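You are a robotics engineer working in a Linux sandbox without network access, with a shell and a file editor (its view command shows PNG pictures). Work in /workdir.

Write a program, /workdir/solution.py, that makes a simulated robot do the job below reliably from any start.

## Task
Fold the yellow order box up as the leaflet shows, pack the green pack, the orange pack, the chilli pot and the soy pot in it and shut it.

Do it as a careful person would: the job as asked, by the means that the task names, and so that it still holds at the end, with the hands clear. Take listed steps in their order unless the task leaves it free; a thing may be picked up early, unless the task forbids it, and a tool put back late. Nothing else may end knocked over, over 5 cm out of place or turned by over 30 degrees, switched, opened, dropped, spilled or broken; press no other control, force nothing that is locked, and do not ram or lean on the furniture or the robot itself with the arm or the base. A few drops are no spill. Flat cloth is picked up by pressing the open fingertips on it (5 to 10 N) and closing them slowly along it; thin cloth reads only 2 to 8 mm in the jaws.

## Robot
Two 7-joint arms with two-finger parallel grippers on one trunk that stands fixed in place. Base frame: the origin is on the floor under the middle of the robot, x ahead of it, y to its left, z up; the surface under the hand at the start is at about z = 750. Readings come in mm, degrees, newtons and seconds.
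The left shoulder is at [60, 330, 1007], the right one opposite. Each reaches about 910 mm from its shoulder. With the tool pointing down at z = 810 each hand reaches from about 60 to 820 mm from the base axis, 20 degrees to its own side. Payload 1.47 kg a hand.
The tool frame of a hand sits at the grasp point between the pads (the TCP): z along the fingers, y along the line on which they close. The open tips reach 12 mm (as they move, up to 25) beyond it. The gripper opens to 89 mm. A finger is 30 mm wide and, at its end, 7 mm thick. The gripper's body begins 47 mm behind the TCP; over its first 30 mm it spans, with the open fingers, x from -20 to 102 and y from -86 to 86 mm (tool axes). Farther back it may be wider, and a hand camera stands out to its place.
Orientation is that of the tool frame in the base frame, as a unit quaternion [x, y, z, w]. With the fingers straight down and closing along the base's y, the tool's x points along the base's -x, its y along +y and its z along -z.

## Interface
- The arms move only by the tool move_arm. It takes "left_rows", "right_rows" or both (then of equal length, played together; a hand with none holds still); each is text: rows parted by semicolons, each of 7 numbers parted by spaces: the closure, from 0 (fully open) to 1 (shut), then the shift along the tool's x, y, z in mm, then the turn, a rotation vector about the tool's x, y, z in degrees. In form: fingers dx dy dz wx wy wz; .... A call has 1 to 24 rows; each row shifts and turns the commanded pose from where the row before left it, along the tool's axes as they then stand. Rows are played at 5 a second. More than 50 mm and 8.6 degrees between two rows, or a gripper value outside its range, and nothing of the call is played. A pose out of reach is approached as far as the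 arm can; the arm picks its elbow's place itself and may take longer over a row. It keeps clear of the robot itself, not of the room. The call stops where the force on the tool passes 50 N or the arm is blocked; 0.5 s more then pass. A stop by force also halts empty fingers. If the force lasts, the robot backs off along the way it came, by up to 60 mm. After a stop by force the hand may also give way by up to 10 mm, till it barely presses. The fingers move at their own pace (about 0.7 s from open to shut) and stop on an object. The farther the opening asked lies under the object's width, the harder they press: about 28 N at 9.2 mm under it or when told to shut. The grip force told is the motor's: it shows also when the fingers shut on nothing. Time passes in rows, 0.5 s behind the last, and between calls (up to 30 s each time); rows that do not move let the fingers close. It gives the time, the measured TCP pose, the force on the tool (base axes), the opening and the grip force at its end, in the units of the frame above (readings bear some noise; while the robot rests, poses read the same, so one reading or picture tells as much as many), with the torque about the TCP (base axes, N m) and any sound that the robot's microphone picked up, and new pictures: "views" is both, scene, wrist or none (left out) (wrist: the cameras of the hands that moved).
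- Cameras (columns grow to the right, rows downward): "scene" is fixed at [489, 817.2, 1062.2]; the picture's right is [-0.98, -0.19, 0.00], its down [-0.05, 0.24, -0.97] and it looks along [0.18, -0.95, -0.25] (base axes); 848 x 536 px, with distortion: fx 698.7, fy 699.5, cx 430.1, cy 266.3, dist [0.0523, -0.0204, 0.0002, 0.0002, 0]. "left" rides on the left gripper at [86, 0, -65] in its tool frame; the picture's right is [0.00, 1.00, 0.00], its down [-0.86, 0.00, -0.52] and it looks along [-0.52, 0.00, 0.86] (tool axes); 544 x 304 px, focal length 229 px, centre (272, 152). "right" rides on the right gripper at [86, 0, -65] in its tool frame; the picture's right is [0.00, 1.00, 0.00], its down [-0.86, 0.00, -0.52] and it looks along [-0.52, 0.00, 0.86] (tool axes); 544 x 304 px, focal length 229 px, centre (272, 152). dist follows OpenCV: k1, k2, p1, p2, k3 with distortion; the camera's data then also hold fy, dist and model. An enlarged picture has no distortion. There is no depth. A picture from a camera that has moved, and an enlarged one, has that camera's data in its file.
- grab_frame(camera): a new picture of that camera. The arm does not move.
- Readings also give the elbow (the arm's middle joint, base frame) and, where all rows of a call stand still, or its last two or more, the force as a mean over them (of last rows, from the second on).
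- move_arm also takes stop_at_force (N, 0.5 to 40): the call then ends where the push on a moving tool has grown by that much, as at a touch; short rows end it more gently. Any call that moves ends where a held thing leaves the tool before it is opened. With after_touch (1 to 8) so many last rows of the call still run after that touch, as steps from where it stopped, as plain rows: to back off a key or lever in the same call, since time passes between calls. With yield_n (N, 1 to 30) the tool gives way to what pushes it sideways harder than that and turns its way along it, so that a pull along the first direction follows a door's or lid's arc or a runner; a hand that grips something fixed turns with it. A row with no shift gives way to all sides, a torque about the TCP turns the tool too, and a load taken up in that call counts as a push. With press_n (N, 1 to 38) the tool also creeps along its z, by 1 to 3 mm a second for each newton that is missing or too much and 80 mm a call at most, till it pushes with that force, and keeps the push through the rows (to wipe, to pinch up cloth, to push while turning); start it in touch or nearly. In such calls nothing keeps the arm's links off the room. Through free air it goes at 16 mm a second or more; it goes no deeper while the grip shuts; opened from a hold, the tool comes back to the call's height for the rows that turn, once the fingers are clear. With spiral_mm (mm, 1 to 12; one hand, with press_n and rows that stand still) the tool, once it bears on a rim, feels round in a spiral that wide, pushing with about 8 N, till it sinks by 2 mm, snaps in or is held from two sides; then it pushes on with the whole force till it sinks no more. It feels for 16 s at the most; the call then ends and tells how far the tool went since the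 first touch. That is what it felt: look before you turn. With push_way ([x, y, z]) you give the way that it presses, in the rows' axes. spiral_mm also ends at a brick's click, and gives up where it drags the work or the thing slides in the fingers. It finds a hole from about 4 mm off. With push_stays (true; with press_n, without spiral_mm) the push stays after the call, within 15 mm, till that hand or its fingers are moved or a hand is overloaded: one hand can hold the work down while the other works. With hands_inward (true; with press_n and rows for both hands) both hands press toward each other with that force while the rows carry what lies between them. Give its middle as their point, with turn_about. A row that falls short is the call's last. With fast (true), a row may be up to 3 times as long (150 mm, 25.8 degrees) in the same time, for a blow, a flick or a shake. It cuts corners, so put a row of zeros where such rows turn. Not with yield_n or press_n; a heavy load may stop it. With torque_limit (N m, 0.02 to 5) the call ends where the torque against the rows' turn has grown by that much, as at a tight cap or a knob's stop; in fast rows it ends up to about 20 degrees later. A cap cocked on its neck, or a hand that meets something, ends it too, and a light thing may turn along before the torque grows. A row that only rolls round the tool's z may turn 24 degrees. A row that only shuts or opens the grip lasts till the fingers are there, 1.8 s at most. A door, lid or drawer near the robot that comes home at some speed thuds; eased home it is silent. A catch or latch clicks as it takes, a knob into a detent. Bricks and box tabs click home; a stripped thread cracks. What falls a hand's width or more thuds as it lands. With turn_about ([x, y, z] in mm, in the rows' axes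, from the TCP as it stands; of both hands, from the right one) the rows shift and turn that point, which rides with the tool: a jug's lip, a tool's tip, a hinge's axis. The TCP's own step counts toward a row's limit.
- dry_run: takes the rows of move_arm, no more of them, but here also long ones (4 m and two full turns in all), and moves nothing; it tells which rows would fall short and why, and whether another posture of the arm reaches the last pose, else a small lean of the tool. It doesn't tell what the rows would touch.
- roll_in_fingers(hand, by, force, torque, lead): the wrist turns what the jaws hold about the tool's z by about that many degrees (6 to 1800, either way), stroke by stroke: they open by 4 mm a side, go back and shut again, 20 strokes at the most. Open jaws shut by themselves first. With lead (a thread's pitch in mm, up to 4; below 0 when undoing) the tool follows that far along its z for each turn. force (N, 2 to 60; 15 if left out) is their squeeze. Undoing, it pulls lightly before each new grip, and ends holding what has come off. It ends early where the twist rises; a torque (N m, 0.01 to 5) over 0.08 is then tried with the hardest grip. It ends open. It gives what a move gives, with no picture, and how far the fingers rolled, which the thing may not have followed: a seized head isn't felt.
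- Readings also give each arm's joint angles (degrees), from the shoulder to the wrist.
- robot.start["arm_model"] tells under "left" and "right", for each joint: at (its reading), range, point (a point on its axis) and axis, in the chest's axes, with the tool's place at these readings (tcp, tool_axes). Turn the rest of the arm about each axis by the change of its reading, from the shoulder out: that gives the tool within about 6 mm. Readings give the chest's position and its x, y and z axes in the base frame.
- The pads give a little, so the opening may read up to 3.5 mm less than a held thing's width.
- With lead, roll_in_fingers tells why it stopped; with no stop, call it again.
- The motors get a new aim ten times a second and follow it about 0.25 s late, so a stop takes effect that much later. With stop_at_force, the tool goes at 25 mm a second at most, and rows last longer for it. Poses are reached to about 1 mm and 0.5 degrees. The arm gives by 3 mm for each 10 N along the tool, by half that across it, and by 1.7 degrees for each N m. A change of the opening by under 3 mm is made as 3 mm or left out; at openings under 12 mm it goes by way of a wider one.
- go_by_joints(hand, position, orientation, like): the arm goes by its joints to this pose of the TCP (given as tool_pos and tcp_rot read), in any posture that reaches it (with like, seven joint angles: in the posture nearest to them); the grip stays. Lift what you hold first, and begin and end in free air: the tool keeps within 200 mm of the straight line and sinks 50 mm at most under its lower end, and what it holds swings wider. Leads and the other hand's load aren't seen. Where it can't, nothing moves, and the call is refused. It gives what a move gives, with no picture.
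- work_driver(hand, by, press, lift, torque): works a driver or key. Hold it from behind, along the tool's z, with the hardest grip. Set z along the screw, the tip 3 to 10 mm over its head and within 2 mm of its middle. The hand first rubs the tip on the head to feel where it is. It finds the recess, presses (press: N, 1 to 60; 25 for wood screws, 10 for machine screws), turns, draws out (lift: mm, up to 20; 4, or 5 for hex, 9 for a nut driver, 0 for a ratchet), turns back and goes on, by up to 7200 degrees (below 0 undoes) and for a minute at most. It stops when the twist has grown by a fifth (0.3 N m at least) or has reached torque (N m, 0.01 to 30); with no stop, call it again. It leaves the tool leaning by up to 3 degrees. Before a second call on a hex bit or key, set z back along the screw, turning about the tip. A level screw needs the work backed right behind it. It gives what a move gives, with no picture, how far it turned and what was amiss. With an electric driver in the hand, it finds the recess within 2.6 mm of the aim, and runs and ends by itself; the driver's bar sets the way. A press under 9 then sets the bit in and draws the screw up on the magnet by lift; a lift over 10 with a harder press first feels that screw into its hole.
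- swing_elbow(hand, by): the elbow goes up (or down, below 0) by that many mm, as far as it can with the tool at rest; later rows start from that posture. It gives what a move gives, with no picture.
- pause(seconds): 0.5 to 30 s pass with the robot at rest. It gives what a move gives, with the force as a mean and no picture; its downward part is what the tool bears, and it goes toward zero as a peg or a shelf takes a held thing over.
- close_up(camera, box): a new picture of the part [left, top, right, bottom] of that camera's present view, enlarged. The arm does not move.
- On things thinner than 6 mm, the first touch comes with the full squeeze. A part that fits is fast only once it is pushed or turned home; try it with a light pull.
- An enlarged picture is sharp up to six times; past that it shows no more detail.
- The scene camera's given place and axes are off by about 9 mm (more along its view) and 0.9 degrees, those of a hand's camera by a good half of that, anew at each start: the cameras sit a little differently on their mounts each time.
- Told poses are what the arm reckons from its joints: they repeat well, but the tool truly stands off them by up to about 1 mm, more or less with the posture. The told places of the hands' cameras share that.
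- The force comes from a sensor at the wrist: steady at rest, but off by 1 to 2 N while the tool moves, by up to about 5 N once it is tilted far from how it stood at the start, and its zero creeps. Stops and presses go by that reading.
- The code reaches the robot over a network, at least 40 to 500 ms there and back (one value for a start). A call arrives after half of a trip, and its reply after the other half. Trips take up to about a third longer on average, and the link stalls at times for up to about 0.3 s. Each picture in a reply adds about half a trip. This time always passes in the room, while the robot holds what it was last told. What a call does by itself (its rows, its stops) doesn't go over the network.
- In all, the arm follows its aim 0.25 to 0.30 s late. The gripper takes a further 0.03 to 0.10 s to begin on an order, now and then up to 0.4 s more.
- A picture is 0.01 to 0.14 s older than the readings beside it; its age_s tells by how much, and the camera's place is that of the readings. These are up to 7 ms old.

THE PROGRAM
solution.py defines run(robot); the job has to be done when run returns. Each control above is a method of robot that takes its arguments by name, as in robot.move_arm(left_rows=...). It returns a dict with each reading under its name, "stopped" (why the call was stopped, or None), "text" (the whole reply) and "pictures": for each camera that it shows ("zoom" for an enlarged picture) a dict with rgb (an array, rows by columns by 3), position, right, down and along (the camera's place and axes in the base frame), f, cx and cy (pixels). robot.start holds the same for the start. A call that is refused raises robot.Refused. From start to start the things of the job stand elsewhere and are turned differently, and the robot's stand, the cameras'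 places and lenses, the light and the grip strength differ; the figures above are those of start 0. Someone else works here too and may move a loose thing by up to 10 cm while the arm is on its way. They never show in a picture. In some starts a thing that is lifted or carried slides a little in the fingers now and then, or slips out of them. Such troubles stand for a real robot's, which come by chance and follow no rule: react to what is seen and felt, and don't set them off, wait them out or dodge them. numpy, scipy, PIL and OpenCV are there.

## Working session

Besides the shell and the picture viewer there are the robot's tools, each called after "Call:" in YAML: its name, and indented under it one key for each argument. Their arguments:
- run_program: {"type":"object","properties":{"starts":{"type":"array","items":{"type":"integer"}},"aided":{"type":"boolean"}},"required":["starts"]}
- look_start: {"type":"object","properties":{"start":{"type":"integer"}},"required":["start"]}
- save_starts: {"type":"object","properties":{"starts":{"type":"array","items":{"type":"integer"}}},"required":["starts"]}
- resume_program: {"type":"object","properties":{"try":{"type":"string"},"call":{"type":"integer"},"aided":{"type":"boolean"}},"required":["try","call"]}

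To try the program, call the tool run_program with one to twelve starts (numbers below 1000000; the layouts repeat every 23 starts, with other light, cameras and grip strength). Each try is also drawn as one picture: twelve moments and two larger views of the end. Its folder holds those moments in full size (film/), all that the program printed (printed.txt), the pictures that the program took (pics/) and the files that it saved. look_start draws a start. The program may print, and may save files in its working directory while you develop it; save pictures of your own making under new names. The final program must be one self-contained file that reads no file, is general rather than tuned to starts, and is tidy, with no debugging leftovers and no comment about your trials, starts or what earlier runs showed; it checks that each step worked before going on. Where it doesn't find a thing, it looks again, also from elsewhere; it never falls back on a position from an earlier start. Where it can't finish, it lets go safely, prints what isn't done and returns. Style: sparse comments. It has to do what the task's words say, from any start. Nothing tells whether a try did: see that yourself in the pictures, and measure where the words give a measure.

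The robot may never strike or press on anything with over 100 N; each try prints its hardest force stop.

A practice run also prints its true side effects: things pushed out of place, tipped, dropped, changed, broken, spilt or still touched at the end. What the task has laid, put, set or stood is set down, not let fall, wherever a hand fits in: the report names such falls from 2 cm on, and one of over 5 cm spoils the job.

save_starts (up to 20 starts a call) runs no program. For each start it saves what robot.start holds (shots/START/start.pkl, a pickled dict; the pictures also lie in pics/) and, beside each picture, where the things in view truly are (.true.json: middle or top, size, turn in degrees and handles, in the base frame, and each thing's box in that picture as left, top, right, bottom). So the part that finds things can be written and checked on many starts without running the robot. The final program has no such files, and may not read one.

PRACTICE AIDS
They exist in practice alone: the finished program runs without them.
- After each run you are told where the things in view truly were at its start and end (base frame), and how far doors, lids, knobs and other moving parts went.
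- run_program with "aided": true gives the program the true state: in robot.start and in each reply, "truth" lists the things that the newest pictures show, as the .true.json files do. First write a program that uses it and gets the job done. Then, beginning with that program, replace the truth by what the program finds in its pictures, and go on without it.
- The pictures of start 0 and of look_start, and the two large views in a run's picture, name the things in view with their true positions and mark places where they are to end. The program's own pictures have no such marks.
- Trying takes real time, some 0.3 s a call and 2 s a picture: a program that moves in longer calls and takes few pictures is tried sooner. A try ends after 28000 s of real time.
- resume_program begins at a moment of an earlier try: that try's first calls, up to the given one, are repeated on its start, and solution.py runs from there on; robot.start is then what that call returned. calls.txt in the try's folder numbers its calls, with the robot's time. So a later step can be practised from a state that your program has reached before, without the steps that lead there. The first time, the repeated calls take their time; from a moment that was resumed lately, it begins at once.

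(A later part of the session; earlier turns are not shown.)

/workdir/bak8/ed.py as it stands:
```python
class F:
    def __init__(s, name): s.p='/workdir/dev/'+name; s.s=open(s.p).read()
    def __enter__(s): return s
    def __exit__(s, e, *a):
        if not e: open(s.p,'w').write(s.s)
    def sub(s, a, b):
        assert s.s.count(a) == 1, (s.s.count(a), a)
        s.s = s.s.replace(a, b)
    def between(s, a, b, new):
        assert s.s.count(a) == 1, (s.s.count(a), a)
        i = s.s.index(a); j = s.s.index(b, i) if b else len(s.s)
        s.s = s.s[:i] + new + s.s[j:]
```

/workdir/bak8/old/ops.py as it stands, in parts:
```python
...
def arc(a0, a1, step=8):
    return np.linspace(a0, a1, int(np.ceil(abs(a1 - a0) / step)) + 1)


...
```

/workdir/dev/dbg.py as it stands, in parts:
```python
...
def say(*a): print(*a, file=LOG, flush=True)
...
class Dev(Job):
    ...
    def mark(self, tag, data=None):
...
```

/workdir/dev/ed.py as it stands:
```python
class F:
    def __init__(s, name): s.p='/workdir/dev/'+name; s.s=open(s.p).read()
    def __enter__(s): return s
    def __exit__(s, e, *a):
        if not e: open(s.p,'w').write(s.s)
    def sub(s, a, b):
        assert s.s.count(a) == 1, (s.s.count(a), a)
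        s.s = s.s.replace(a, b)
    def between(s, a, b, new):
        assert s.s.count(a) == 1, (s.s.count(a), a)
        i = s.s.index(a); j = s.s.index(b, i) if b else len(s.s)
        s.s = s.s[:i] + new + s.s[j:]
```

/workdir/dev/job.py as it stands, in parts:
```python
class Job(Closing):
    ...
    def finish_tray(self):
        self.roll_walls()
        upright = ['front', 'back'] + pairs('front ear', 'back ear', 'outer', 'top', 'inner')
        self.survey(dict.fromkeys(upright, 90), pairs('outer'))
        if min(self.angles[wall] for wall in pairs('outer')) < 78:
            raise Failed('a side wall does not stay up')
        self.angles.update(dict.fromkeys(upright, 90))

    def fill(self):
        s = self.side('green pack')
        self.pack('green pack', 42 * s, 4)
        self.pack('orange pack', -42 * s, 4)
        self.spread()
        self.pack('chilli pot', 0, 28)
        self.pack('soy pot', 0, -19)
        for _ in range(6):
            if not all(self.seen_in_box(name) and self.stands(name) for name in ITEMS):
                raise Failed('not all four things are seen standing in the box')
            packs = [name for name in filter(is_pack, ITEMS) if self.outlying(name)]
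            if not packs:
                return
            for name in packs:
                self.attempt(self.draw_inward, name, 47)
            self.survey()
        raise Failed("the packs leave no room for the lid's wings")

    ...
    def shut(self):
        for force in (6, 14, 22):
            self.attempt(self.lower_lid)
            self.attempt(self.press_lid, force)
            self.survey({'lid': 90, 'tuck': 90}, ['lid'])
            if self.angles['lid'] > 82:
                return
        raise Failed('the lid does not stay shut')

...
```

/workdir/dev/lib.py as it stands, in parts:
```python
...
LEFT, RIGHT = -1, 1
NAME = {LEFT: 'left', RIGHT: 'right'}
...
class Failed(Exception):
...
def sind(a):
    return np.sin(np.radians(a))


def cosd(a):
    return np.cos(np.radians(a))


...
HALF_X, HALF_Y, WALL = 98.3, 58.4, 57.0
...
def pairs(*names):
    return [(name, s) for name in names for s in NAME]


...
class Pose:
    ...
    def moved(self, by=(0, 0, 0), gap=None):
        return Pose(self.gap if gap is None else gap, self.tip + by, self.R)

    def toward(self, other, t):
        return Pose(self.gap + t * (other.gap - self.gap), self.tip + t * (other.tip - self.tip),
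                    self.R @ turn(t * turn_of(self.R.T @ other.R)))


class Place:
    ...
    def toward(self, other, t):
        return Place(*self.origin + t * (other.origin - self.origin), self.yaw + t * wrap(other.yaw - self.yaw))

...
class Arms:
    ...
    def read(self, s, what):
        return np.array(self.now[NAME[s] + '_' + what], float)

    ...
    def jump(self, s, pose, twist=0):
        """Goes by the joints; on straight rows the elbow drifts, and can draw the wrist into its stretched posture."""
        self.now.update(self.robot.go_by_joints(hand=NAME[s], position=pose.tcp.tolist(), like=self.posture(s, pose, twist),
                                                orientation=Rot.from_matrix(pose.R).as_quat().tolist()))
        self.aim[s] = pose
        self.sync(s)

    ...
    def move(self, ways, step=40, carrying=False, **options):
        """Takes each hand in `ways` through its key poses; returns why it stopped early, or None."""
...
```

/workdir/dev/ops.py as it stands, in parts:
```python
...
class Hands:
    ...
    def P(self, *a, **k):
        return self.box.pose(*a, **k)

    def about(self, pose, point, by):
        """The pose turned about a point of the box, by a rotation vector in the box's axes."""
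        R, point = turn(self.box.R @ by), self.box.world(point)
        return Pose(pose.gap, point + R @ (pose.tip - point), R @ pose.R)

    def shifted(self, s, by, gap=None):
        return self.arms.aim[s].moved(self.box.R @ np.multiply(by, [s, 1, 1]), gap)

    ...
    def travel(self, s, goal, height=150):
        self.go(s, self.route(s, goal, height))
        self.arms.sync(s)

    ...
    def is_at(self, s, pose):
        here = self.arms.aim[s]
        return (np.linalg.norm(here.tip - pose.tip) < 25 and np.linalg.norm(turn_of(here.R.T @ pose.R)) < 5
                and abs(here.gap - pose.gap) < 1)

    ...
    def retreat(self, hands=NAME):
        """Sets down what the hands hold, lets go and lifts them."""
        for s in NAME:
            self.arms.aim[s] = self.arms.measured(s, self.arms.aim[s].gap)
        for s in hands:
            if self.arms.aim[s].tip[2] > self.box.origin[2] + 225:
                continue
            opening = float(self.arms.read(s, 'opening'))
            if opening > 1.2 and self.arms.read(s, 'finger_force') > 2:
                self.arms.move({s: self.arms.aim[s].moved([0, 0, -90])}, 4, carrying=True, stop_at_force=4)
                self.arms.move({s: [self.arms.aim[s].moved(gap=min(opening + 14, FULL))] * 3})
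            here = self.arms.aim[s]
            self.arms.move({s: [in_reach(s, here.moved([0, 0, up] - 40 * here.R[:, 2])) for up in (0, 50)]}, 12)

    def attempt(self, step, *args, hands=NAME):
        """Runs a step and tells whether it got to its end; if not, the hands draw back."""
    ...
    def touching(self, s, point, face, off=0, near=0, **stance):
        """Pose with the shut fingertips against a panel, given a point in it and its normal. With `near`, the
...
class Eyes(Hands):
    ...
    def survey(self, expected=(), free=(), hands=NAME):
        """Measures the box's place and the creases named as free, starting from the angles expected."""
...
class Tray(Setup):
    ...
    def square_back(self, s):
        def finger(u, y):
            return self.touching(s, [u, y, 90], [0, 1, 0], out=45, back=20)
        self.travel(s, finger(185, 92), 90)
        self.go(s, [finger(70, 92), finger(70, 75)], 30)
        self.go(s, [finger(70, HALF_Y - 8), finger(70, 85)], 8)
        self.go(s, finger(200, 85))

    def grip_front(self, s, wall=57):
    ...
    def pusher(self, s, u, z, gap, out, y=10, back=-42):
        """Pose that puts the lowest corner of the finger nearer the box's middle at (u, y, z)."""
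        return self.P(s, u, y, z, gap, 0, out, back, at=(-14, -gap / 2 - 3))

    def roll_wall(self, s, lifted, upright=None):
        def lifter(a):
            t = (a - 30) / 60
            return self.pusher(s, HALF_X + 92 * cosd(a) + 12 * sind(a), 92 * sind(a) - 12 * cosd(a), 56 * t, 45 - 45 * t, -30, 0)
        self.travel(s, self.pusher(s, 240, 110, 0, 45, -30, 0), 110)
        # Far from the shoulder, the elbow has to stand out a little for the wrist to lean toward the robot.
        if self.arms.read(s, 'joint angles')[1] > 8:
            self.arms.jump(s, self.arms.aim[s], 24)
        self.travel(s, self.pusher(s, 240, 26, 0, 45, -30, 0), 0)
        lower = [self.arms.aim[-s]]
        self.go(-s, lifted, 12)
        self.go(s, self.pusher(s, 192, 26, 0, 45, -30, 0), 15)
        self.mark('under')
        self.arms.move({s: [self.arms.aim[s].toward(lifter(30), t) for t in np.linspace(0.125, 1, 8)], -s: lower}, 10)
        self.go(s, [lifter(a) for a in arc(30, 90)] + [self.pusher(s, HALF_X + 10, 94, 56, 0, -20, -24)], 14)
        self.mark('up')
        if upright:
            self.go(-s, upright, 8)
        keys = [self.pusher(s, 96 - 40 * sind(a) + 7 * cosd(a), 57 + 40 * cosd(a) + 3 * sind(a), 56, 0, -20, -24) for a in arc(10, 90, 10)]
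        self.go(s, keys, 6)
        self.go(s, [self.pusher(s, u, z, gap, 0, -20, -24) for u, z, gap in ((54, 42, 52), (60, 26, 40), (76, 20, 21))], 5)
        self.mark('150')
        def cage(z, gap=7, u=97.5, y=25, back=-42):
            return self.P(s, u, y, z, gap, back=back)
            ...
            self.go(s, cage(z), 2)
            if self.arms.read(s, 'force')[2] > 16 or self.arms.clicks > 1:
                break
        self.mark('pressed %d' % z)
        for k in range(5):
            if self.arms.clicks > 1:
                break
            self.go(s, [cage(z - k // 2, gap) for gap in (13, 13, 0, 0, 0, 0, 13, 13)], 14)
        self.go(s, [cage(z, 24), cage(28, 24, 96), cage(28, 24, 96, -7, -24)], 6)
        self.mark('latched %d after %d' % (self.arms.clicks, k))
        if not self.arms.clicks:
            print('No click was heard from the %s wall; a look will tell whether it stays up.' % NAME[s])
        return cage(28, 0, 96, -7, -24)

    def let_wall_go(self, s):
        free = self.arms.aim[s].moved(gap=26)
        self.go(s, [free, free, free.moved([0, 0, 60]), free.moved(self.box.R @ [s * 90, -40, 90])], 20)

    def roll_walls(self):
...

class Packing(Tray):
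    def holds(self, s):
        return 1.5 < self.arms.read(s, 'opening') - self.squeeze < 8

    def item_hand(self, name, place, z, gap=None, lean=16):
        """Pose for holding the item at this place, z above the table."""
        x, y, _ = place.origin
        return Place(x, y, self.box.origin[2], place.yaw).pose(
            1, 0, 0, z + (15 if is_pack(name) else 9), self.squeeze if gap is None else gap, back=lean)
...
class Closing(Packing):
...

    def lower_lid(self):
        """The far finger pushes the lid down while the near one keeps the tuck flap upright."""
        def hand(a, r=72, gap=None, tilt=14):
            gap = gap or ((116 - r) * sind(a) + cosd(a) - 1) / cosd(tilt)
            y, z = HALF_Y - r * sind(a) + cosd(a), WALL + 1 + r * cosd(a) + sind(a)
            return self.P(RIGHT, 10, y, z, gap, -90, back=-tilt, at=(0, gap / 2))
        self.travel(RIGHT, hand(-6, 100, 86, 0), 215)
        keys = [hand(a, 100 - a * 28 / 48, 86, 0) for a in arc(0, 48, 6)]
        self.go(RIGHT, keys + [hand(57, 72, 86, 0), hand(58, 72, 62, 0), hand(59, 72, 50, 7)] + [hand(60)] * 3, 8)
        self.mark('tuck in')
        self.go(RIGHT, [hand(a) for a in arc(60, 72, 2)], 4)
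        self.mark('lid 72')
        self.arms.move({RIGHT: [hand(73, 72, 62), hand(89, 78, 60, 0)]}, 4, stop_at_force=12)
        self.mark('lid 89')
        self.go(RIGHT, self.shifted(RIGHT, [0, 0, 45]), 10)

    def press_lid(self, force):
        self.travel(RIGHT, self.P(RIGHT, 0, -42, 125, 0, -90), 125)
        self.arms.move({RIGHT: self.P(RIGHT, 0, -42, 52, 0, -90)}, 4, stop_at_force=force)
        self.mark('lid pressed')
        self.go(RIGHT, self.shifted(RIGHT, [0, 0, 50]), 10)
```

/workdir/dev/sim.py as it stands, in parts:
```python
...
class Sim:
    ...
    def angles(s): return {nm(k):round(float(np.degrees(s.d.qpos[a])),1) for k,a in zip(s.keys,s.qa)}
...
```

```bash
cd /workdir/dev && python3 - <<'E'
from ed import F
with F('ops.py') as f:
    f.sub('''            opening = float(self.arms.read(s, 'opening'))
            if opening > 1.2 and self.arms.read(s, 'finger_force') > 2:
                self.arms.move({s: self.arms.aim[s].moved([0, 0, -90])}, 4, carrying=True, stop_at_force=4)
''','''            opening = float(self.arms.read(s, 'opening'))
            if self.arms.read(s, 'finger_force') > 2:
                if opening > 1.2:
                    self.arms.move({s: self.arms.aim[s].moved([0, 0, -90])}, 4, carrying=True, stop_at_force=4)
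''')
    f.between("    def roll_wall(self","        self.go(s, [lifter(a) for a in arc(30, 90)]",'''    def come_beside(self, s):
        self.travel(s, self.pusher(s, 240, 110, 0, 45, -30, 0), 110)
        # Far from the shoulder, the elbow has to stand out a little for the wrist to lean toward the robot.
        if self.arms.read(s, 'joint angles')[1] > 8:
            self.arms.jump(s, self.arms.aim[s], 24)

    def roll_wall(self, s, lifted, upright=None):
        """The other hand lifts the box until a finger fits under the flat wall, and then holds it on the table."""
        def lifter(a):
            t = (a - 30) / 60
            return self.pusher(s, HALF_X + 92 * cosd(a) + 12 * sind(a), 92 * sind(a) - 12 * cosd(a), 56 * t, 45 - 45 * t, -30, 0)
        self.come_beside(s)
        self.travel(s, self.pusher(s, 240, 26, 0, 45, -30, 0), 0)
        lower = self.arms.aim[-s]
        self.go(-s, lifted, 12, carrying=True)
        self.go(s, self.pusher(s, 192, 26, 0, 45, -30, 0), 15, carrying=True)
        self.mark('under %.1f' % self.arms.read(-s, 'opening'))
        keys = [self.arms.aim[s].toward(lifter(30), t) for t in np.linspace(0.125, 1, 8)]
        self.arms.move({s: keys, -s: lower}, 10, carrying=True, stop_at_force=20)
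        if self.arms.aim[-s].tip[2] > lower.tip[2] + 10:
            raise Failed('the box slipped in the fingers')
''')
    f.sub('''        return cage(28, 0, 96, -7, -24)
''','''        self.angles.update(dict.fromkeys(['front', 'back', ('outer', s), ('top', s), ('inner', s)], 90))
        self.angles.update(dict.fromkeys([('front ear', s), ('back ear', s)], 90))

    def astride(self, s, gap, up=0, aside=0, back=-24):
        """Pose with the jaws either side of a finished side wall."""
        return self.P(s, 96 + aside, -7 - 0.45 * aside, 28 + up, gap, back=back)
''')
    f.sub("cage(28, 24, 96), cage(28, 24, 96, -7, -24)], 6)","cage(28, 24, 96), self.astride(s, 24)], 6)")
    f.between("    def let_wall_go(","class Packing",'''    def roll_right_wall(self):
        self.grip_front(LEFT)
        self.square_back(RIGHT)
        self.mark('gripped')
        grip = self.arms.aim[LEFT]
        self.roll_wall(RIGHT, self.about(grip, [-217, 0, 0], [0, -9, 0]).moved([0, 0, 22]),
                       [self.about(grip, [0, -HALF_Y, 1], [-33, 0, 0])])
        self.go(RIGHT, [self.astride(RIGHT, 0)] * 3)
        free = self.arms.aim[LEFT].moved(gap=30)
        self.go(LEFT, [free, free, free.moved(-free.R[:, 2] * 70)], 20)

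    def roll_left_wall(self):
        if not self.is_at(RIGHT, self.astride(RIGHT, 0)):
            self.come_beside(RIGHT)
            self.go(RIGHT, [self.astride(RIGHT, 26, 90, 90, 0), self.astride(RIGHT, 26, 90, 90), self.astride(RIGHT, 26, 60)])
            self.go(RIGHT, [self.astride(RIGHT, gap) for gap in (26, 0, 0, 0)], 15)
        if self.arms.read(RIGHT, 'opening') < 2.5:
            raise Failed('the right wall is not between the jaws')
        self.roll_wall(LEFT, self.astride(RIGHT, 0, 66))
        for s in (LEFT, RIGHT):
            self.go(s, [self.astride(s, 26, *place) for place in ((), (), (60,), (90, 90))], 20)


''')
    f.between("    def lower_lid(self","    def press_lid",'''    def backstop(self):
        """A lid that has been down once no longer springs against the far finger, and the box would slide away."""
        def hand(u, y):
            return self.touching(LEFT, [u, y, 32], [0, 1, 0], out=55, back=20)
        self.travel(LEFT, hand(190, 90).moved([0, 0, 50]), 130)
        self.go(LEFT, [hand(170, 90), hand(0, 90)], 25)
        self.go(LEFT, hand(0, HALF_Y + 1), 8)

    def lower_lid(self):
        """The far finger pushes the lid down while the near one keeps the tuck flap inside the front wall."""
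        def hand(a, gap, tilt=0, r=72):
            y, z = HALF_Y - r * sind(a) + cosd(a), WALL + 1 + r * cosd(a) + sind(a)
            return self.P(RIGHT, 10, y, z, gap, -90, back=-tilt, at=(0, gap / 2))
        again = self.angles['lid'] > 25
        if again:
            keys = [hand(48, 86, r=88).moved([0, 0, 30]), hand(52, 86, r=88), hand(57, 80, r=80)]
            self.backstop()
        else:
            keys = [hand(a, 86, r=min(100, 100 - a * 28 / 48)) for a in arc(-6, 48, 6)] + [hand(57, 86)]
        self.travel(RIGHT, keys[0], 215)
        self.go(RIGHT, keys[1:] + [hand(58, 62), hand(59, 50, 7)] + [hand(60, 38.5, 14)] * 3, 8)
        self.mark('tuck in')
        self.go(RIGHT, [hand(a, 38.5, 14) for a in arc(60, 72, 2)], 4)
        self.mark('lid 72')
        self.arms.move({RIGHT: [hand(73, 62, 14), hand(89, 60, r=78)]}, 4, stop_at_force=12)
        self.mark('lid 89')
        self.go(RIGHT, self.shifted(RIGHT, [0, 0, 45]), 10)
        if again:
            self.go(LEFT, [self.shifted(LEFT, by) for by in ([0, 25, 0], [190, 25, 20])], 25)

''')
with F('job.py') as f:
    f.between("        self.roll_walls()\n","    def fill(self)",'''        for s, step in ((RIGHT, self.roll_right_wall), (LEFT, self.roll_left_wall)):
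            for _ in range(3):
                if self.attempt(step):
                    break
                self.survey({}, ['front', 'back'] * (s == RIGHT))
            else:
                raise Failed('the %s wall could not be rolled in' % NAME[s])
        self.survey({}, pairs('outer'))
        if min(self.angles[wall] for wall in pairs('outer')) < 78:
            raise Failed('a side wall does not stay up')
        self.angles.update(dict.fromkeys(pairs('outer'), 90))

''')
    f.sub("for force in (6, 14, 22):","for force in (6, 10, 14):")
E
cd .. && python3 - <<'E'
def st(run,n): return [l.split()[1] for l in open(f'/workdir/runs/{run}/states.txt') if l.startswith(f'{n} ')][-1]
open('/workdir/dev/x3.py','w').write('''
class Inject(Dev):
    drops = [LEFT, RIGHT]
    def go(self, s, keys, step=40, **o):
        super().go(s, keys, step, **o)
        if o.get('carrying') and step == 12 and s in self.drops:
            self.drops.remove(s); say('INJECT', s); a = self.arms.aim[s]
            super().go(s, [a.moved(gap=16)] * 4 + [a.moved([0, 0, 25], 16)] + [a.moved([0, 0, 25])] * 3)
            if s == LEFT: raise Failed('injected')
Job = Inject
run2 = run
def run(robot):
    global STATE, FIRST
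    STATE, FIRST = (%r, 4) if robot.start['clock'] < 800 else (%r, 7)
    run2(robot)
'''%(st('052_start54',259),st('052_start56',455)))
E
./mkdev dev/x3.py
```

```text
(no output)
```

Call:
resume_program:
  try: "052_start56"
  call: 455
  aided: true

```text
start 56: the program ran to its end; ended at 1279 s after 25 calls; force stops 0; side effects: none; picture: runs/053_start56/film.png
truly, at the start (base frame, mm): yellow order box middle [545.0, -35.0, 751.0], turned -52.0 degrees; green pack middle [527.0, 304.0, 764.0], turned -87.0 degrees; yellow order box inside top [548.0, -33.0, 752.0], turned -52.0 degrees; orange pack middle [540.0, -308.0, 764.0], turned -81.0 degrees; chilli pot middle [665.0, 292.0, 764.0], turned -94.0 degrees; soy pot middle [690.0, -356.0, 764.0], turned -83.0 degrees; yellow order box left inner wall middle [430.0, 113.0, 751.0], turned to 0.0 degrees (shut 90.0, open 0.0); yellow order box left wall top middle [448.0, 89.0, 751.0], turned to 0.0 degrees (shut 90.0, open 0.0); yellow order box front wall middle [477.0, -88.0, 751.0], turned to 0.0 degrees (shut 90.0, open 0.0); yellow order box left outer wall middle [467.0, 65.0, 751.0], turned to -0.0 degrees (shut 90.0, open 0.0); yellow order box left back ear middle [538.0, 113.0, 751.0], turned to 0.0 degrees (shut 90.0, open 0.0); yellow order box right front ear middle [552.0, -184.0, 751.0], turned to -0.0 degrees (shut 90.0, open 0.0); yellow order box left front ear middle [403.0, 9.0, 751.0], turned to -0.0 degrees (shut 90.0, open 0.0); yellow order box left lid wing middle [615.0, 160.0, 751.0], turned to 0.0 degrees (shut 90.0, open 0.0); yellow order box right outer wall middle [623.0, -136.0, 751.0], turned to -0.0 degrees (shut 90.0, open 0.0); yellow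 order box right wall top middle [642.0, -160.0, 751.0], turned to 0.0 degrees (shut 90.0, open 0.0)
truly, at the end (base frame, mm): yellow order box right wall top middle [513.0, -110.0, 808.0], turned to 94.4 degrees (shut 90.0, open 0.0); yellow order box left wall top middle [508.0, 83.0, 808.0], turned to 94.5 degrees (shut 90.0, open 0.0); yellow order box right outer wall middle [513.0, -112.0, 780.0], turned to 89.5 degrees (shut 90.0, open 0.0); yellow order box right lid wing middle [512.0, -101.0, 785.0], turned to 96.7 degrees (shut 90.0, open 0.0); yellow order box left outer wall middle [508.0, 85.0, 780.0], turned to 89.5 degrees (shut 90.0, open 0.0); yellow order box left lid wing middle [508.0, 72.0, 785.0], turned to 103.2 degrees (shut 90.0, open 0.0); yellow order box right inner wall middle [513.0, -107.0, 780.0], turned to 84.8 degrees (shut 90.0, open 0.0); yellow order box left inner wall middle [508.0, 80.0, 780.0], turned to 84.8 degrees (shut 90.0, open 0.0); yellow order box left front ear middle [475.0, 82.0, 778.0], turned to 89.5 degrees (shut 90.0, open 0.0); yellow order box lid middle [511.0, -13.0, 806.0], turned to 91.5 degrees (shut 90.0, open 0.0); yellow order box back wall middle [569.0, -12.0, 780.0], turned to 90.6 degrees (shut 90.0, open 0.0); yellow order box front wall middle [452.0, -15.0, 779.0], turned to 89.3 degrees (shut 90.0, open 0.0); yellow order box tuck flap middle [454.0, -15.0, 778.0], turned to 88.1 degrees (shut 90.0, open 0.0)
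truly, parts that move: yellow order box left inner wall turns from 90 (shut) to 0 (open) degrees: 0 at the start, 0 to 102.5 on the way, 84.8 at the end; yellow order box left wall top turns from 90 (shut) to 0 (open) degrees: 0 at the start, 0 to 103.3 on the way, 94.5 at the end; yellow order box front wall turns from 90 (shut) to 0 (open) degrees: 0 at the start, 0 to 134.3 on the way, 89.3 at the end; yellow order box left outer wall turns from 90 (shut) to 0 (open) degrees: -0 at the start, -0 to 90.4 on the way, 89.5 at the end; yellow order box left back ear turns from 90 (shut) to 0 (open) degrees: 0 at the start, -57.9 to 153.9 on the way, 89.5 at the end; yellow order box right front ear turns from 90 (shut) to 0 (open) degrees: -0 at the start, -0 to 159.5 on the way, 89.5 at the end; yellow order box left front ear turns from 90 (shut) to 0 (open) degrees: -0 at the start, -0 to 159.3 on the way, 89.5 at the end; yellow order box left lid wing turns from 90 (shut) to 0 (open) degrees: 0 at the start, 0 to 172 on the way, 103.2 at the end
The box is folded, packed and shut.
```

Call:
resume_program:
  try: "052_start54"
  call: 259
  aided: true

```text
start 54: the program ran to its end; ended at 1389 s after 297 calls; force stops 0; side effects: none; picture: runs/054_start54/film.png
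truly, at the start (base frame, mm): yellow order box middle [388.0, 69.0, 751.0], turned -88.0 degrees; green pack middle [367.0, 392.0, 764.0], turned -78.0 degrees; yellow order box inside top [392.0, 69.0, 752.0], turned -88.0 degrees; orange pack middle [420.0, -227.0, 764.0], turned -80.0 degrees; chilli pot middle [528.0, 388.0, 764.0], turned -76.0 degrees; soy pot middle [509.0, -259.0, 764.0], turned -109.0 degrees; yellow order box right inner wall middle [396.0, -119.0, 751.0], turned to 0.0 degrees (shut 90.0, open 0.0); yellow order box right wall top middle [394.0, -89.0, 751.0], turned to 0.0 degrees (shut 90.0, open 0.0); yellow order box right outer wall middle [393.0, -58.0, 751.0], turned to -0.0 degrees (shut 90.0, open 0.0); yellow order box right back ear middle [478.0, -49.0, 751.0], turned to 0.0 degrees (shut 90.0, open 0.0); yellow order box right front ear middle [307.0, -56.0, 751.0], turned to -0.0 degrees (shut 90.0, open 0.0); yellow order box right lid wing middle [567.0, -35.0, 751.0], turned to 0.0 degrees (shut 90.0, open 0.0); yellow order box left inner wall middle [380.0, 257.0, 751.0], turned to 0.0 degrees (shut 90.0, open 0.0); yellow order box left wall top middle [381.0, 226.0, 751.0], turned to 0.0 degrees (shut 90.0, open 0.0); yellow order box left outer wall middle [382.0, 196.0, 751.0], turned to -0.0 degrees (shut 90.0, open 0.0); yellow order box back wall middle [475.0, 72.0, 751.0], turned to -0.0 degrees (shut 90.0, open 0.0)
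truly, at the end (base frame, mm): yellow order box left wall top middle [491.0, 145.0, 808.0], turned to 91.2 degrees (shut 90.0, open 0.0); yellow order box right wall top middle [501.0, -47.0, 808.0], turned to 91.4 degrees (shut 90.0, open 0.0); yellow order box left outer wall middle [491.0, 148.0, 780.0], turned to 89.5 degrees (shut 90.0, open 0.0); yellow order box left lid wing middle [491.0, 134.0, 785.0], turned to 103.2 degrees (shut 90.0, open 0.0); yellow order box right outer wall middle [502.0, -49.0, 780.0], turned to 89.5 degrees (shut 90.0, open 0.0); yellow order box left inner wall middle [491.0, 142.0, 780.0], turned to 88.1 degrees (shut 90.0, open 0.0); yellow order box right lid wing middle [500.0, -37.0, 785.0], turned to 101.6 degrees (shut 90.0, open 0.0); yellow order box right inner wall middle [501.0, -44.0, 780.0], turned to 87.9 degrees (shut 90.0, open 0.0); yellow order box lid middle [497.0, 49.0, 806.0], turned to 91.1 degrees (shut 90.0, open 0.0); yellow order box back wall middle [554.0, 52.0, 780.0], turned to 91.0 degrees (shut 90.0, open 0.0); yellow order box front wall middle [438.0, 46.0, 779.0], turned to 89.3 degrees (shut 90.0, open 0.0); box leaflet middle [858.0, 82.0, 883.0], turned -86.0 degrees
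truly, parts that move: yellow order box right inner wall turns from 90 (shut) to 0 (open) degrees: 0 at the start, -0.3 to 104.1 on the way, 87.9 at the end; yellow order box right wall top turns from 90 (shut) to 0 (open) degrees: 0 at the start, -0.3 to 97.1 on the way, 91.4 at the end; yellow order box right outer wall turns from 90 (shut) to 0 (open) degrees: -0 at the start, -0 to 90.4 on the way, 89.5 at the end; yellow order box right back ear turns from 90 (shut) to 0 (open) degrees: 0 at the start, -68.5 to 148.6 on the way, 89.5 at the end; yellow order box right front ear turns from 90 (shut) to 0 (open) degrees: -0 at the start, -0.1 to 158.7 on the way, 89.5 at the end; yellow order box right lid wing turns from 90 (shut) to 0 (open) degrees: 0 at the start, 0 to 172 on the way, 101.6 at the end; yellow order box left inner wall turns from 90 (shut) to 0 (open) degrees: 0 at the start, 0 to 88.4 on the way, 88.1 at the end; yellow order box left wall top turns from 90 (shut) to 0 (open) degrees: 0 at the start, 0 to 103.2 on the way, 91.2 at the end
Interrupted: injected
Interrupted: the right hand was stopped: stopped in row 6 (right hand): the held thing left the tool; the commanded pose is now the measured one
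Interrupted: the box slipped in the fingers
The green pack slipped out of the fingers.
The box is folded, packed and shut.
```

```bash
cd /workdir; sed 's/| J.*//; s/  */ /g' runs/053_start56/log.txt | cut -c1-130; sed -n '1,/^## pack/p' runs/054_start54/log.txt | sed 's/| J.*//; s/  */ /g' | cut -c1-140; grep 'tuck in\|lid 72' runs/054_start54/log.txt | sed 's/| J.*//' | cut -c1-120
```

```text
## shutting the lid
463 tuck in: back=89 lid=63 tuck=114 | box [-1 1 0] 0 lF[ 2 4 -3] rF[ 1 -3 1] 
465 lid 72: lid=71 | box [-1 1 0] 0 lF[ 1 4 -2] rF[ 0 -3 2] 
467 lid 89: back=91 lid=88 tuck=92 | box [ 0 -1 0] 0 lF[ 2 2 -2] 
472 lid pressed: lid=92 tuck=88 | box [ 0 -1 0] 0 lF[ 2 1 -2] 
479 SURVEY q 0.97 at [511. -14.] -88 lid 86/92: | box [0 0 0] 0 
480 DONE: | box [0 0 0] 0 
## rolling the side walls in
267 gripped: front=57 back=92 | box [-2 2 1] -0 
INJECT -1
272 INTERRUPTED injected: front=59 back=90 | box [-2 -1 1] -2 
284 SURVEY q 0.80 at [478. 63.] -89 front 60/59 back 85/90: | box [-1 0 1] -0 
292 gripped: front=57 back=92 | box [-1 0 1] -0 lF[-1 0 3] 
297 under 2.1: front=44 back=90 | box [-3 -1 44] -0 tilt 15 
300 up: front=57 Rfe=87 Rbe=89 Rinner=5 Rtop=6 Router=86 | box [-2 0 1] -0 lF[0 1 3] 
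304 150: front=90 Rfe=90 Rinner=65 Rtop=94 Router=90 | box [-1 0 1] -0 rF[-2 0 0] 
310 pressed 9: back=85 Rinner=104 Rtop=74 | box [0 1 1] -0 lF[3 1 0] rF[-1 -5 18] 
SOUND 311 click, click
313 latched 2 after 1: Rinner=85 Rtop=94 | box [-1 0 1] -0 
STOP 319 stopped in row 6 (right hand): the held thing left the tool; the comma
320 INTERRUPTED the right hand was stopped: stopped in row 6 (right hand): the held thing left the tool; the commanded pose is now the measu
328 SURVEY q 0.67 at [482. 63.] -89 : | box [-2 -3 1] -1 
INJECT 1
337 under 0.0: Rinner=87 Rtop=92 | box [8 3 1] 3 
STOP 338 stopped in row 9 (right hand): the force on the tool changed by as muc
339 INTERRUPTED the box slipped in the fingers: | box [6 6 1] 4 
347 SURVEY q 0.78 at [489. 48.] -85 : | box [-1 -2 1] 0 
356 under 6.5: | box [ 2 -1 65] 0 tilt 1 lF[-2 1 0] rF[ 2 0 -1] 
359 up: Lfe=89 Louter=87 Ltop=5 Linner=5 | box [-1 -1 2] 0 rF[-1 0 3] 
362 150: Lbe=90 Louter=90 Ltop=103 Linner=55 | box [-1 -1 1] 0 lF[1 1 2] rF[0 0 2] 
SOUND 364 click, click
STOP 364 stopped in row 6 (left hand): the held thing left the tool; the comman
367 pressed 13: Ltop=91 Linner=88 | box [-1 -1 1] 0 lF[ 0 -1 12] 
369 latched 2 after 0: | box [-1 -1 1] 0 
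377 SURVEY q 0.81 at [488. 48.] -85 Louter 89/90 Router 88/90: back=89 | box [-1 0 1] -0 
## packing
542 tuck in: lid=57 back=91 tuck=114 | box [0 2 1] -0 rF[ 0 -1  1] 
544 lid 72: lid=69 | box [-1  2  1] -0 rF[ 0 -1  2] 
```

```bash
cd /workdir && cat mk mkdev S && wc -l dev/*.py
```

```text
#!/bin/bash
cd /workdir; cat "$@" > solution.py; python3 -c "import ast;ast.parse(open('solution.py').read())"
#!/bin/bash
cd /workdir; ./mk dev/lib.py dev/see.py dev/ops.py dev/job.py dev/dbg.py "$@"
#!/usr/bin/env python3
# anomalies of a run number
import sys,glob,re
for d in sorted(glob.glob(f'/workdir/runs/{sys.argv[1]}*')):
    L=[l.rstrip() for l in open(d+'/log.txt')]; print('==',d.split('/')[-1],L[-1].split('|')[0][:80],L[-1][-6:]); out=[]
    info=[]
    for k,l in enumerate(L):
        h=l.split(' | J')[0]; bad=False
        if 'left the tool' in l: continue
        if re.match('STOP|FAILED|Trace',l) or 'INTERR' in l or 'weak' in l or 'carried False' in l or re.match(r'NOTE.*reach',l): bad=True
        m=re.search(r'SURVEY q ([\d.]+).*box \[ *(-?\d+) +(-?\d+) +(-?\d+)\] (-?\d+)',l)
        if m and (float(m[1])<.72 or max(abs(int(m[i])) for i in (2,3,4))>3 or abs(int(m[5]))>1): bad=True
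        if m and any(abs(int(a)-int(b))>12 for n,a,b in re.findall(r'(\w+) (-?\d+)/(-?\d+)',l) if n not in('front','Lwing','Rwing')): bad=True
        m=re.search(r'spot \w+ \w+ ([\d.]+).* e \[ *(-?\d+)\. +(-?\d+)\.\]',l)
        if m and (float(m[1])>=.5 and max(abs(int(m[2])),abs(int(m[3])))>4): bad=True
        m=re.search(r'J (-?\d+),\S+ (-?\d+),\S+ Ry (-?\d+)',l)
        if m and (abs(int(m[1]))>60 or abs(int(m[2]))>60 or int(m[3])<-400) and not any('J ' in o for o in out[-1:]): out.append(l.split(':')[0].split('|')[0][:30]+' '+l.split('|')[-1])
        if 'bent' in l and 'bent' not in L[k+1]: info.append('bent '+re.search(r'bent (\d+)',l)[1]+'/'+str(re.findall(r'back=(\d+)',' '.join(L[k-3:k+1]))[-1:]))
        if ' ears [' in l: info.append(re.search(r'ears \[.*?\]',l)[0].replace(' ',''))
        if 'latched' in l: info.append('lat'+''.join(re.search(r'latched (\d+) after (\d+)',l).groups()))
        if 'dragged' in l: info.append('d')
        if bad: out.append(h[:150])
    print('  ',' '.join(info)); [print('  ',o) for o in out[:int(sys.argv[2]) if len(sys.argv)>2 else 8]]
    76 dev/base.py
    13 dev/data.py
    79 dev/dbg.py
    19 dev/e1.py
    17 dev/e2.py
    20 dev/e3.py
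    34 dev/e4.py
     8 dev/e5.py
    29 dev/e6.py
    16 dev/e7.py
    26 dev/e8.py
     6 dev/e9.py
    12 dev/ed.py
    17 dev/frames.py
    11 dev/g1.py
    19 dev/g2.py
     8 dev/g3.py
    16 dev/g4.py
    22 dev/grip_ortho.py
   153 dev/job.py
     4 dev/k1.py
    11 dev/k2.py
    12 dev/k3.py
    46 dev/kfake.py
    27 dev/kin.py
   292 dev/lib.py
   795 dev/ops.py
   128 dev/ops2.py
    10 dev/ortho.py
   302 dev/see.py
   133 dev/sim.py
     1 dev/state.py
    10 dev/t1.py
    16 dev/t2.py
    12 dev/t3.py
    10 dev/t4.py
    30 dev/t5.py
    13 dev/t6.py
    22 dev/t7.py
     9 dev/t8.py
    22 dev/v1.py
    30 dev/v2.py
    15 dev/v3.py
    25 dev/v4.py
    13 dev/v5.py
    20 dev/v6.py
    27 dev/v7.py
    23 dev/v8.py
     8 dev/w1.py
    13 dev/w10.py
    14 dev/w11.py
    21 dev/w12.py
    21 dev/w2.py
    24 dev/w3.py
     9 dev/w4.py
    11 dev/w5.py
     8 dev/w6.py
    25 dev/w7.py
     7 dev/w8.py
     9 dev/w9.py
    23 dev/x1.py
    41 dev/x2.py
    15 dev/x3.py
  2908 total
```

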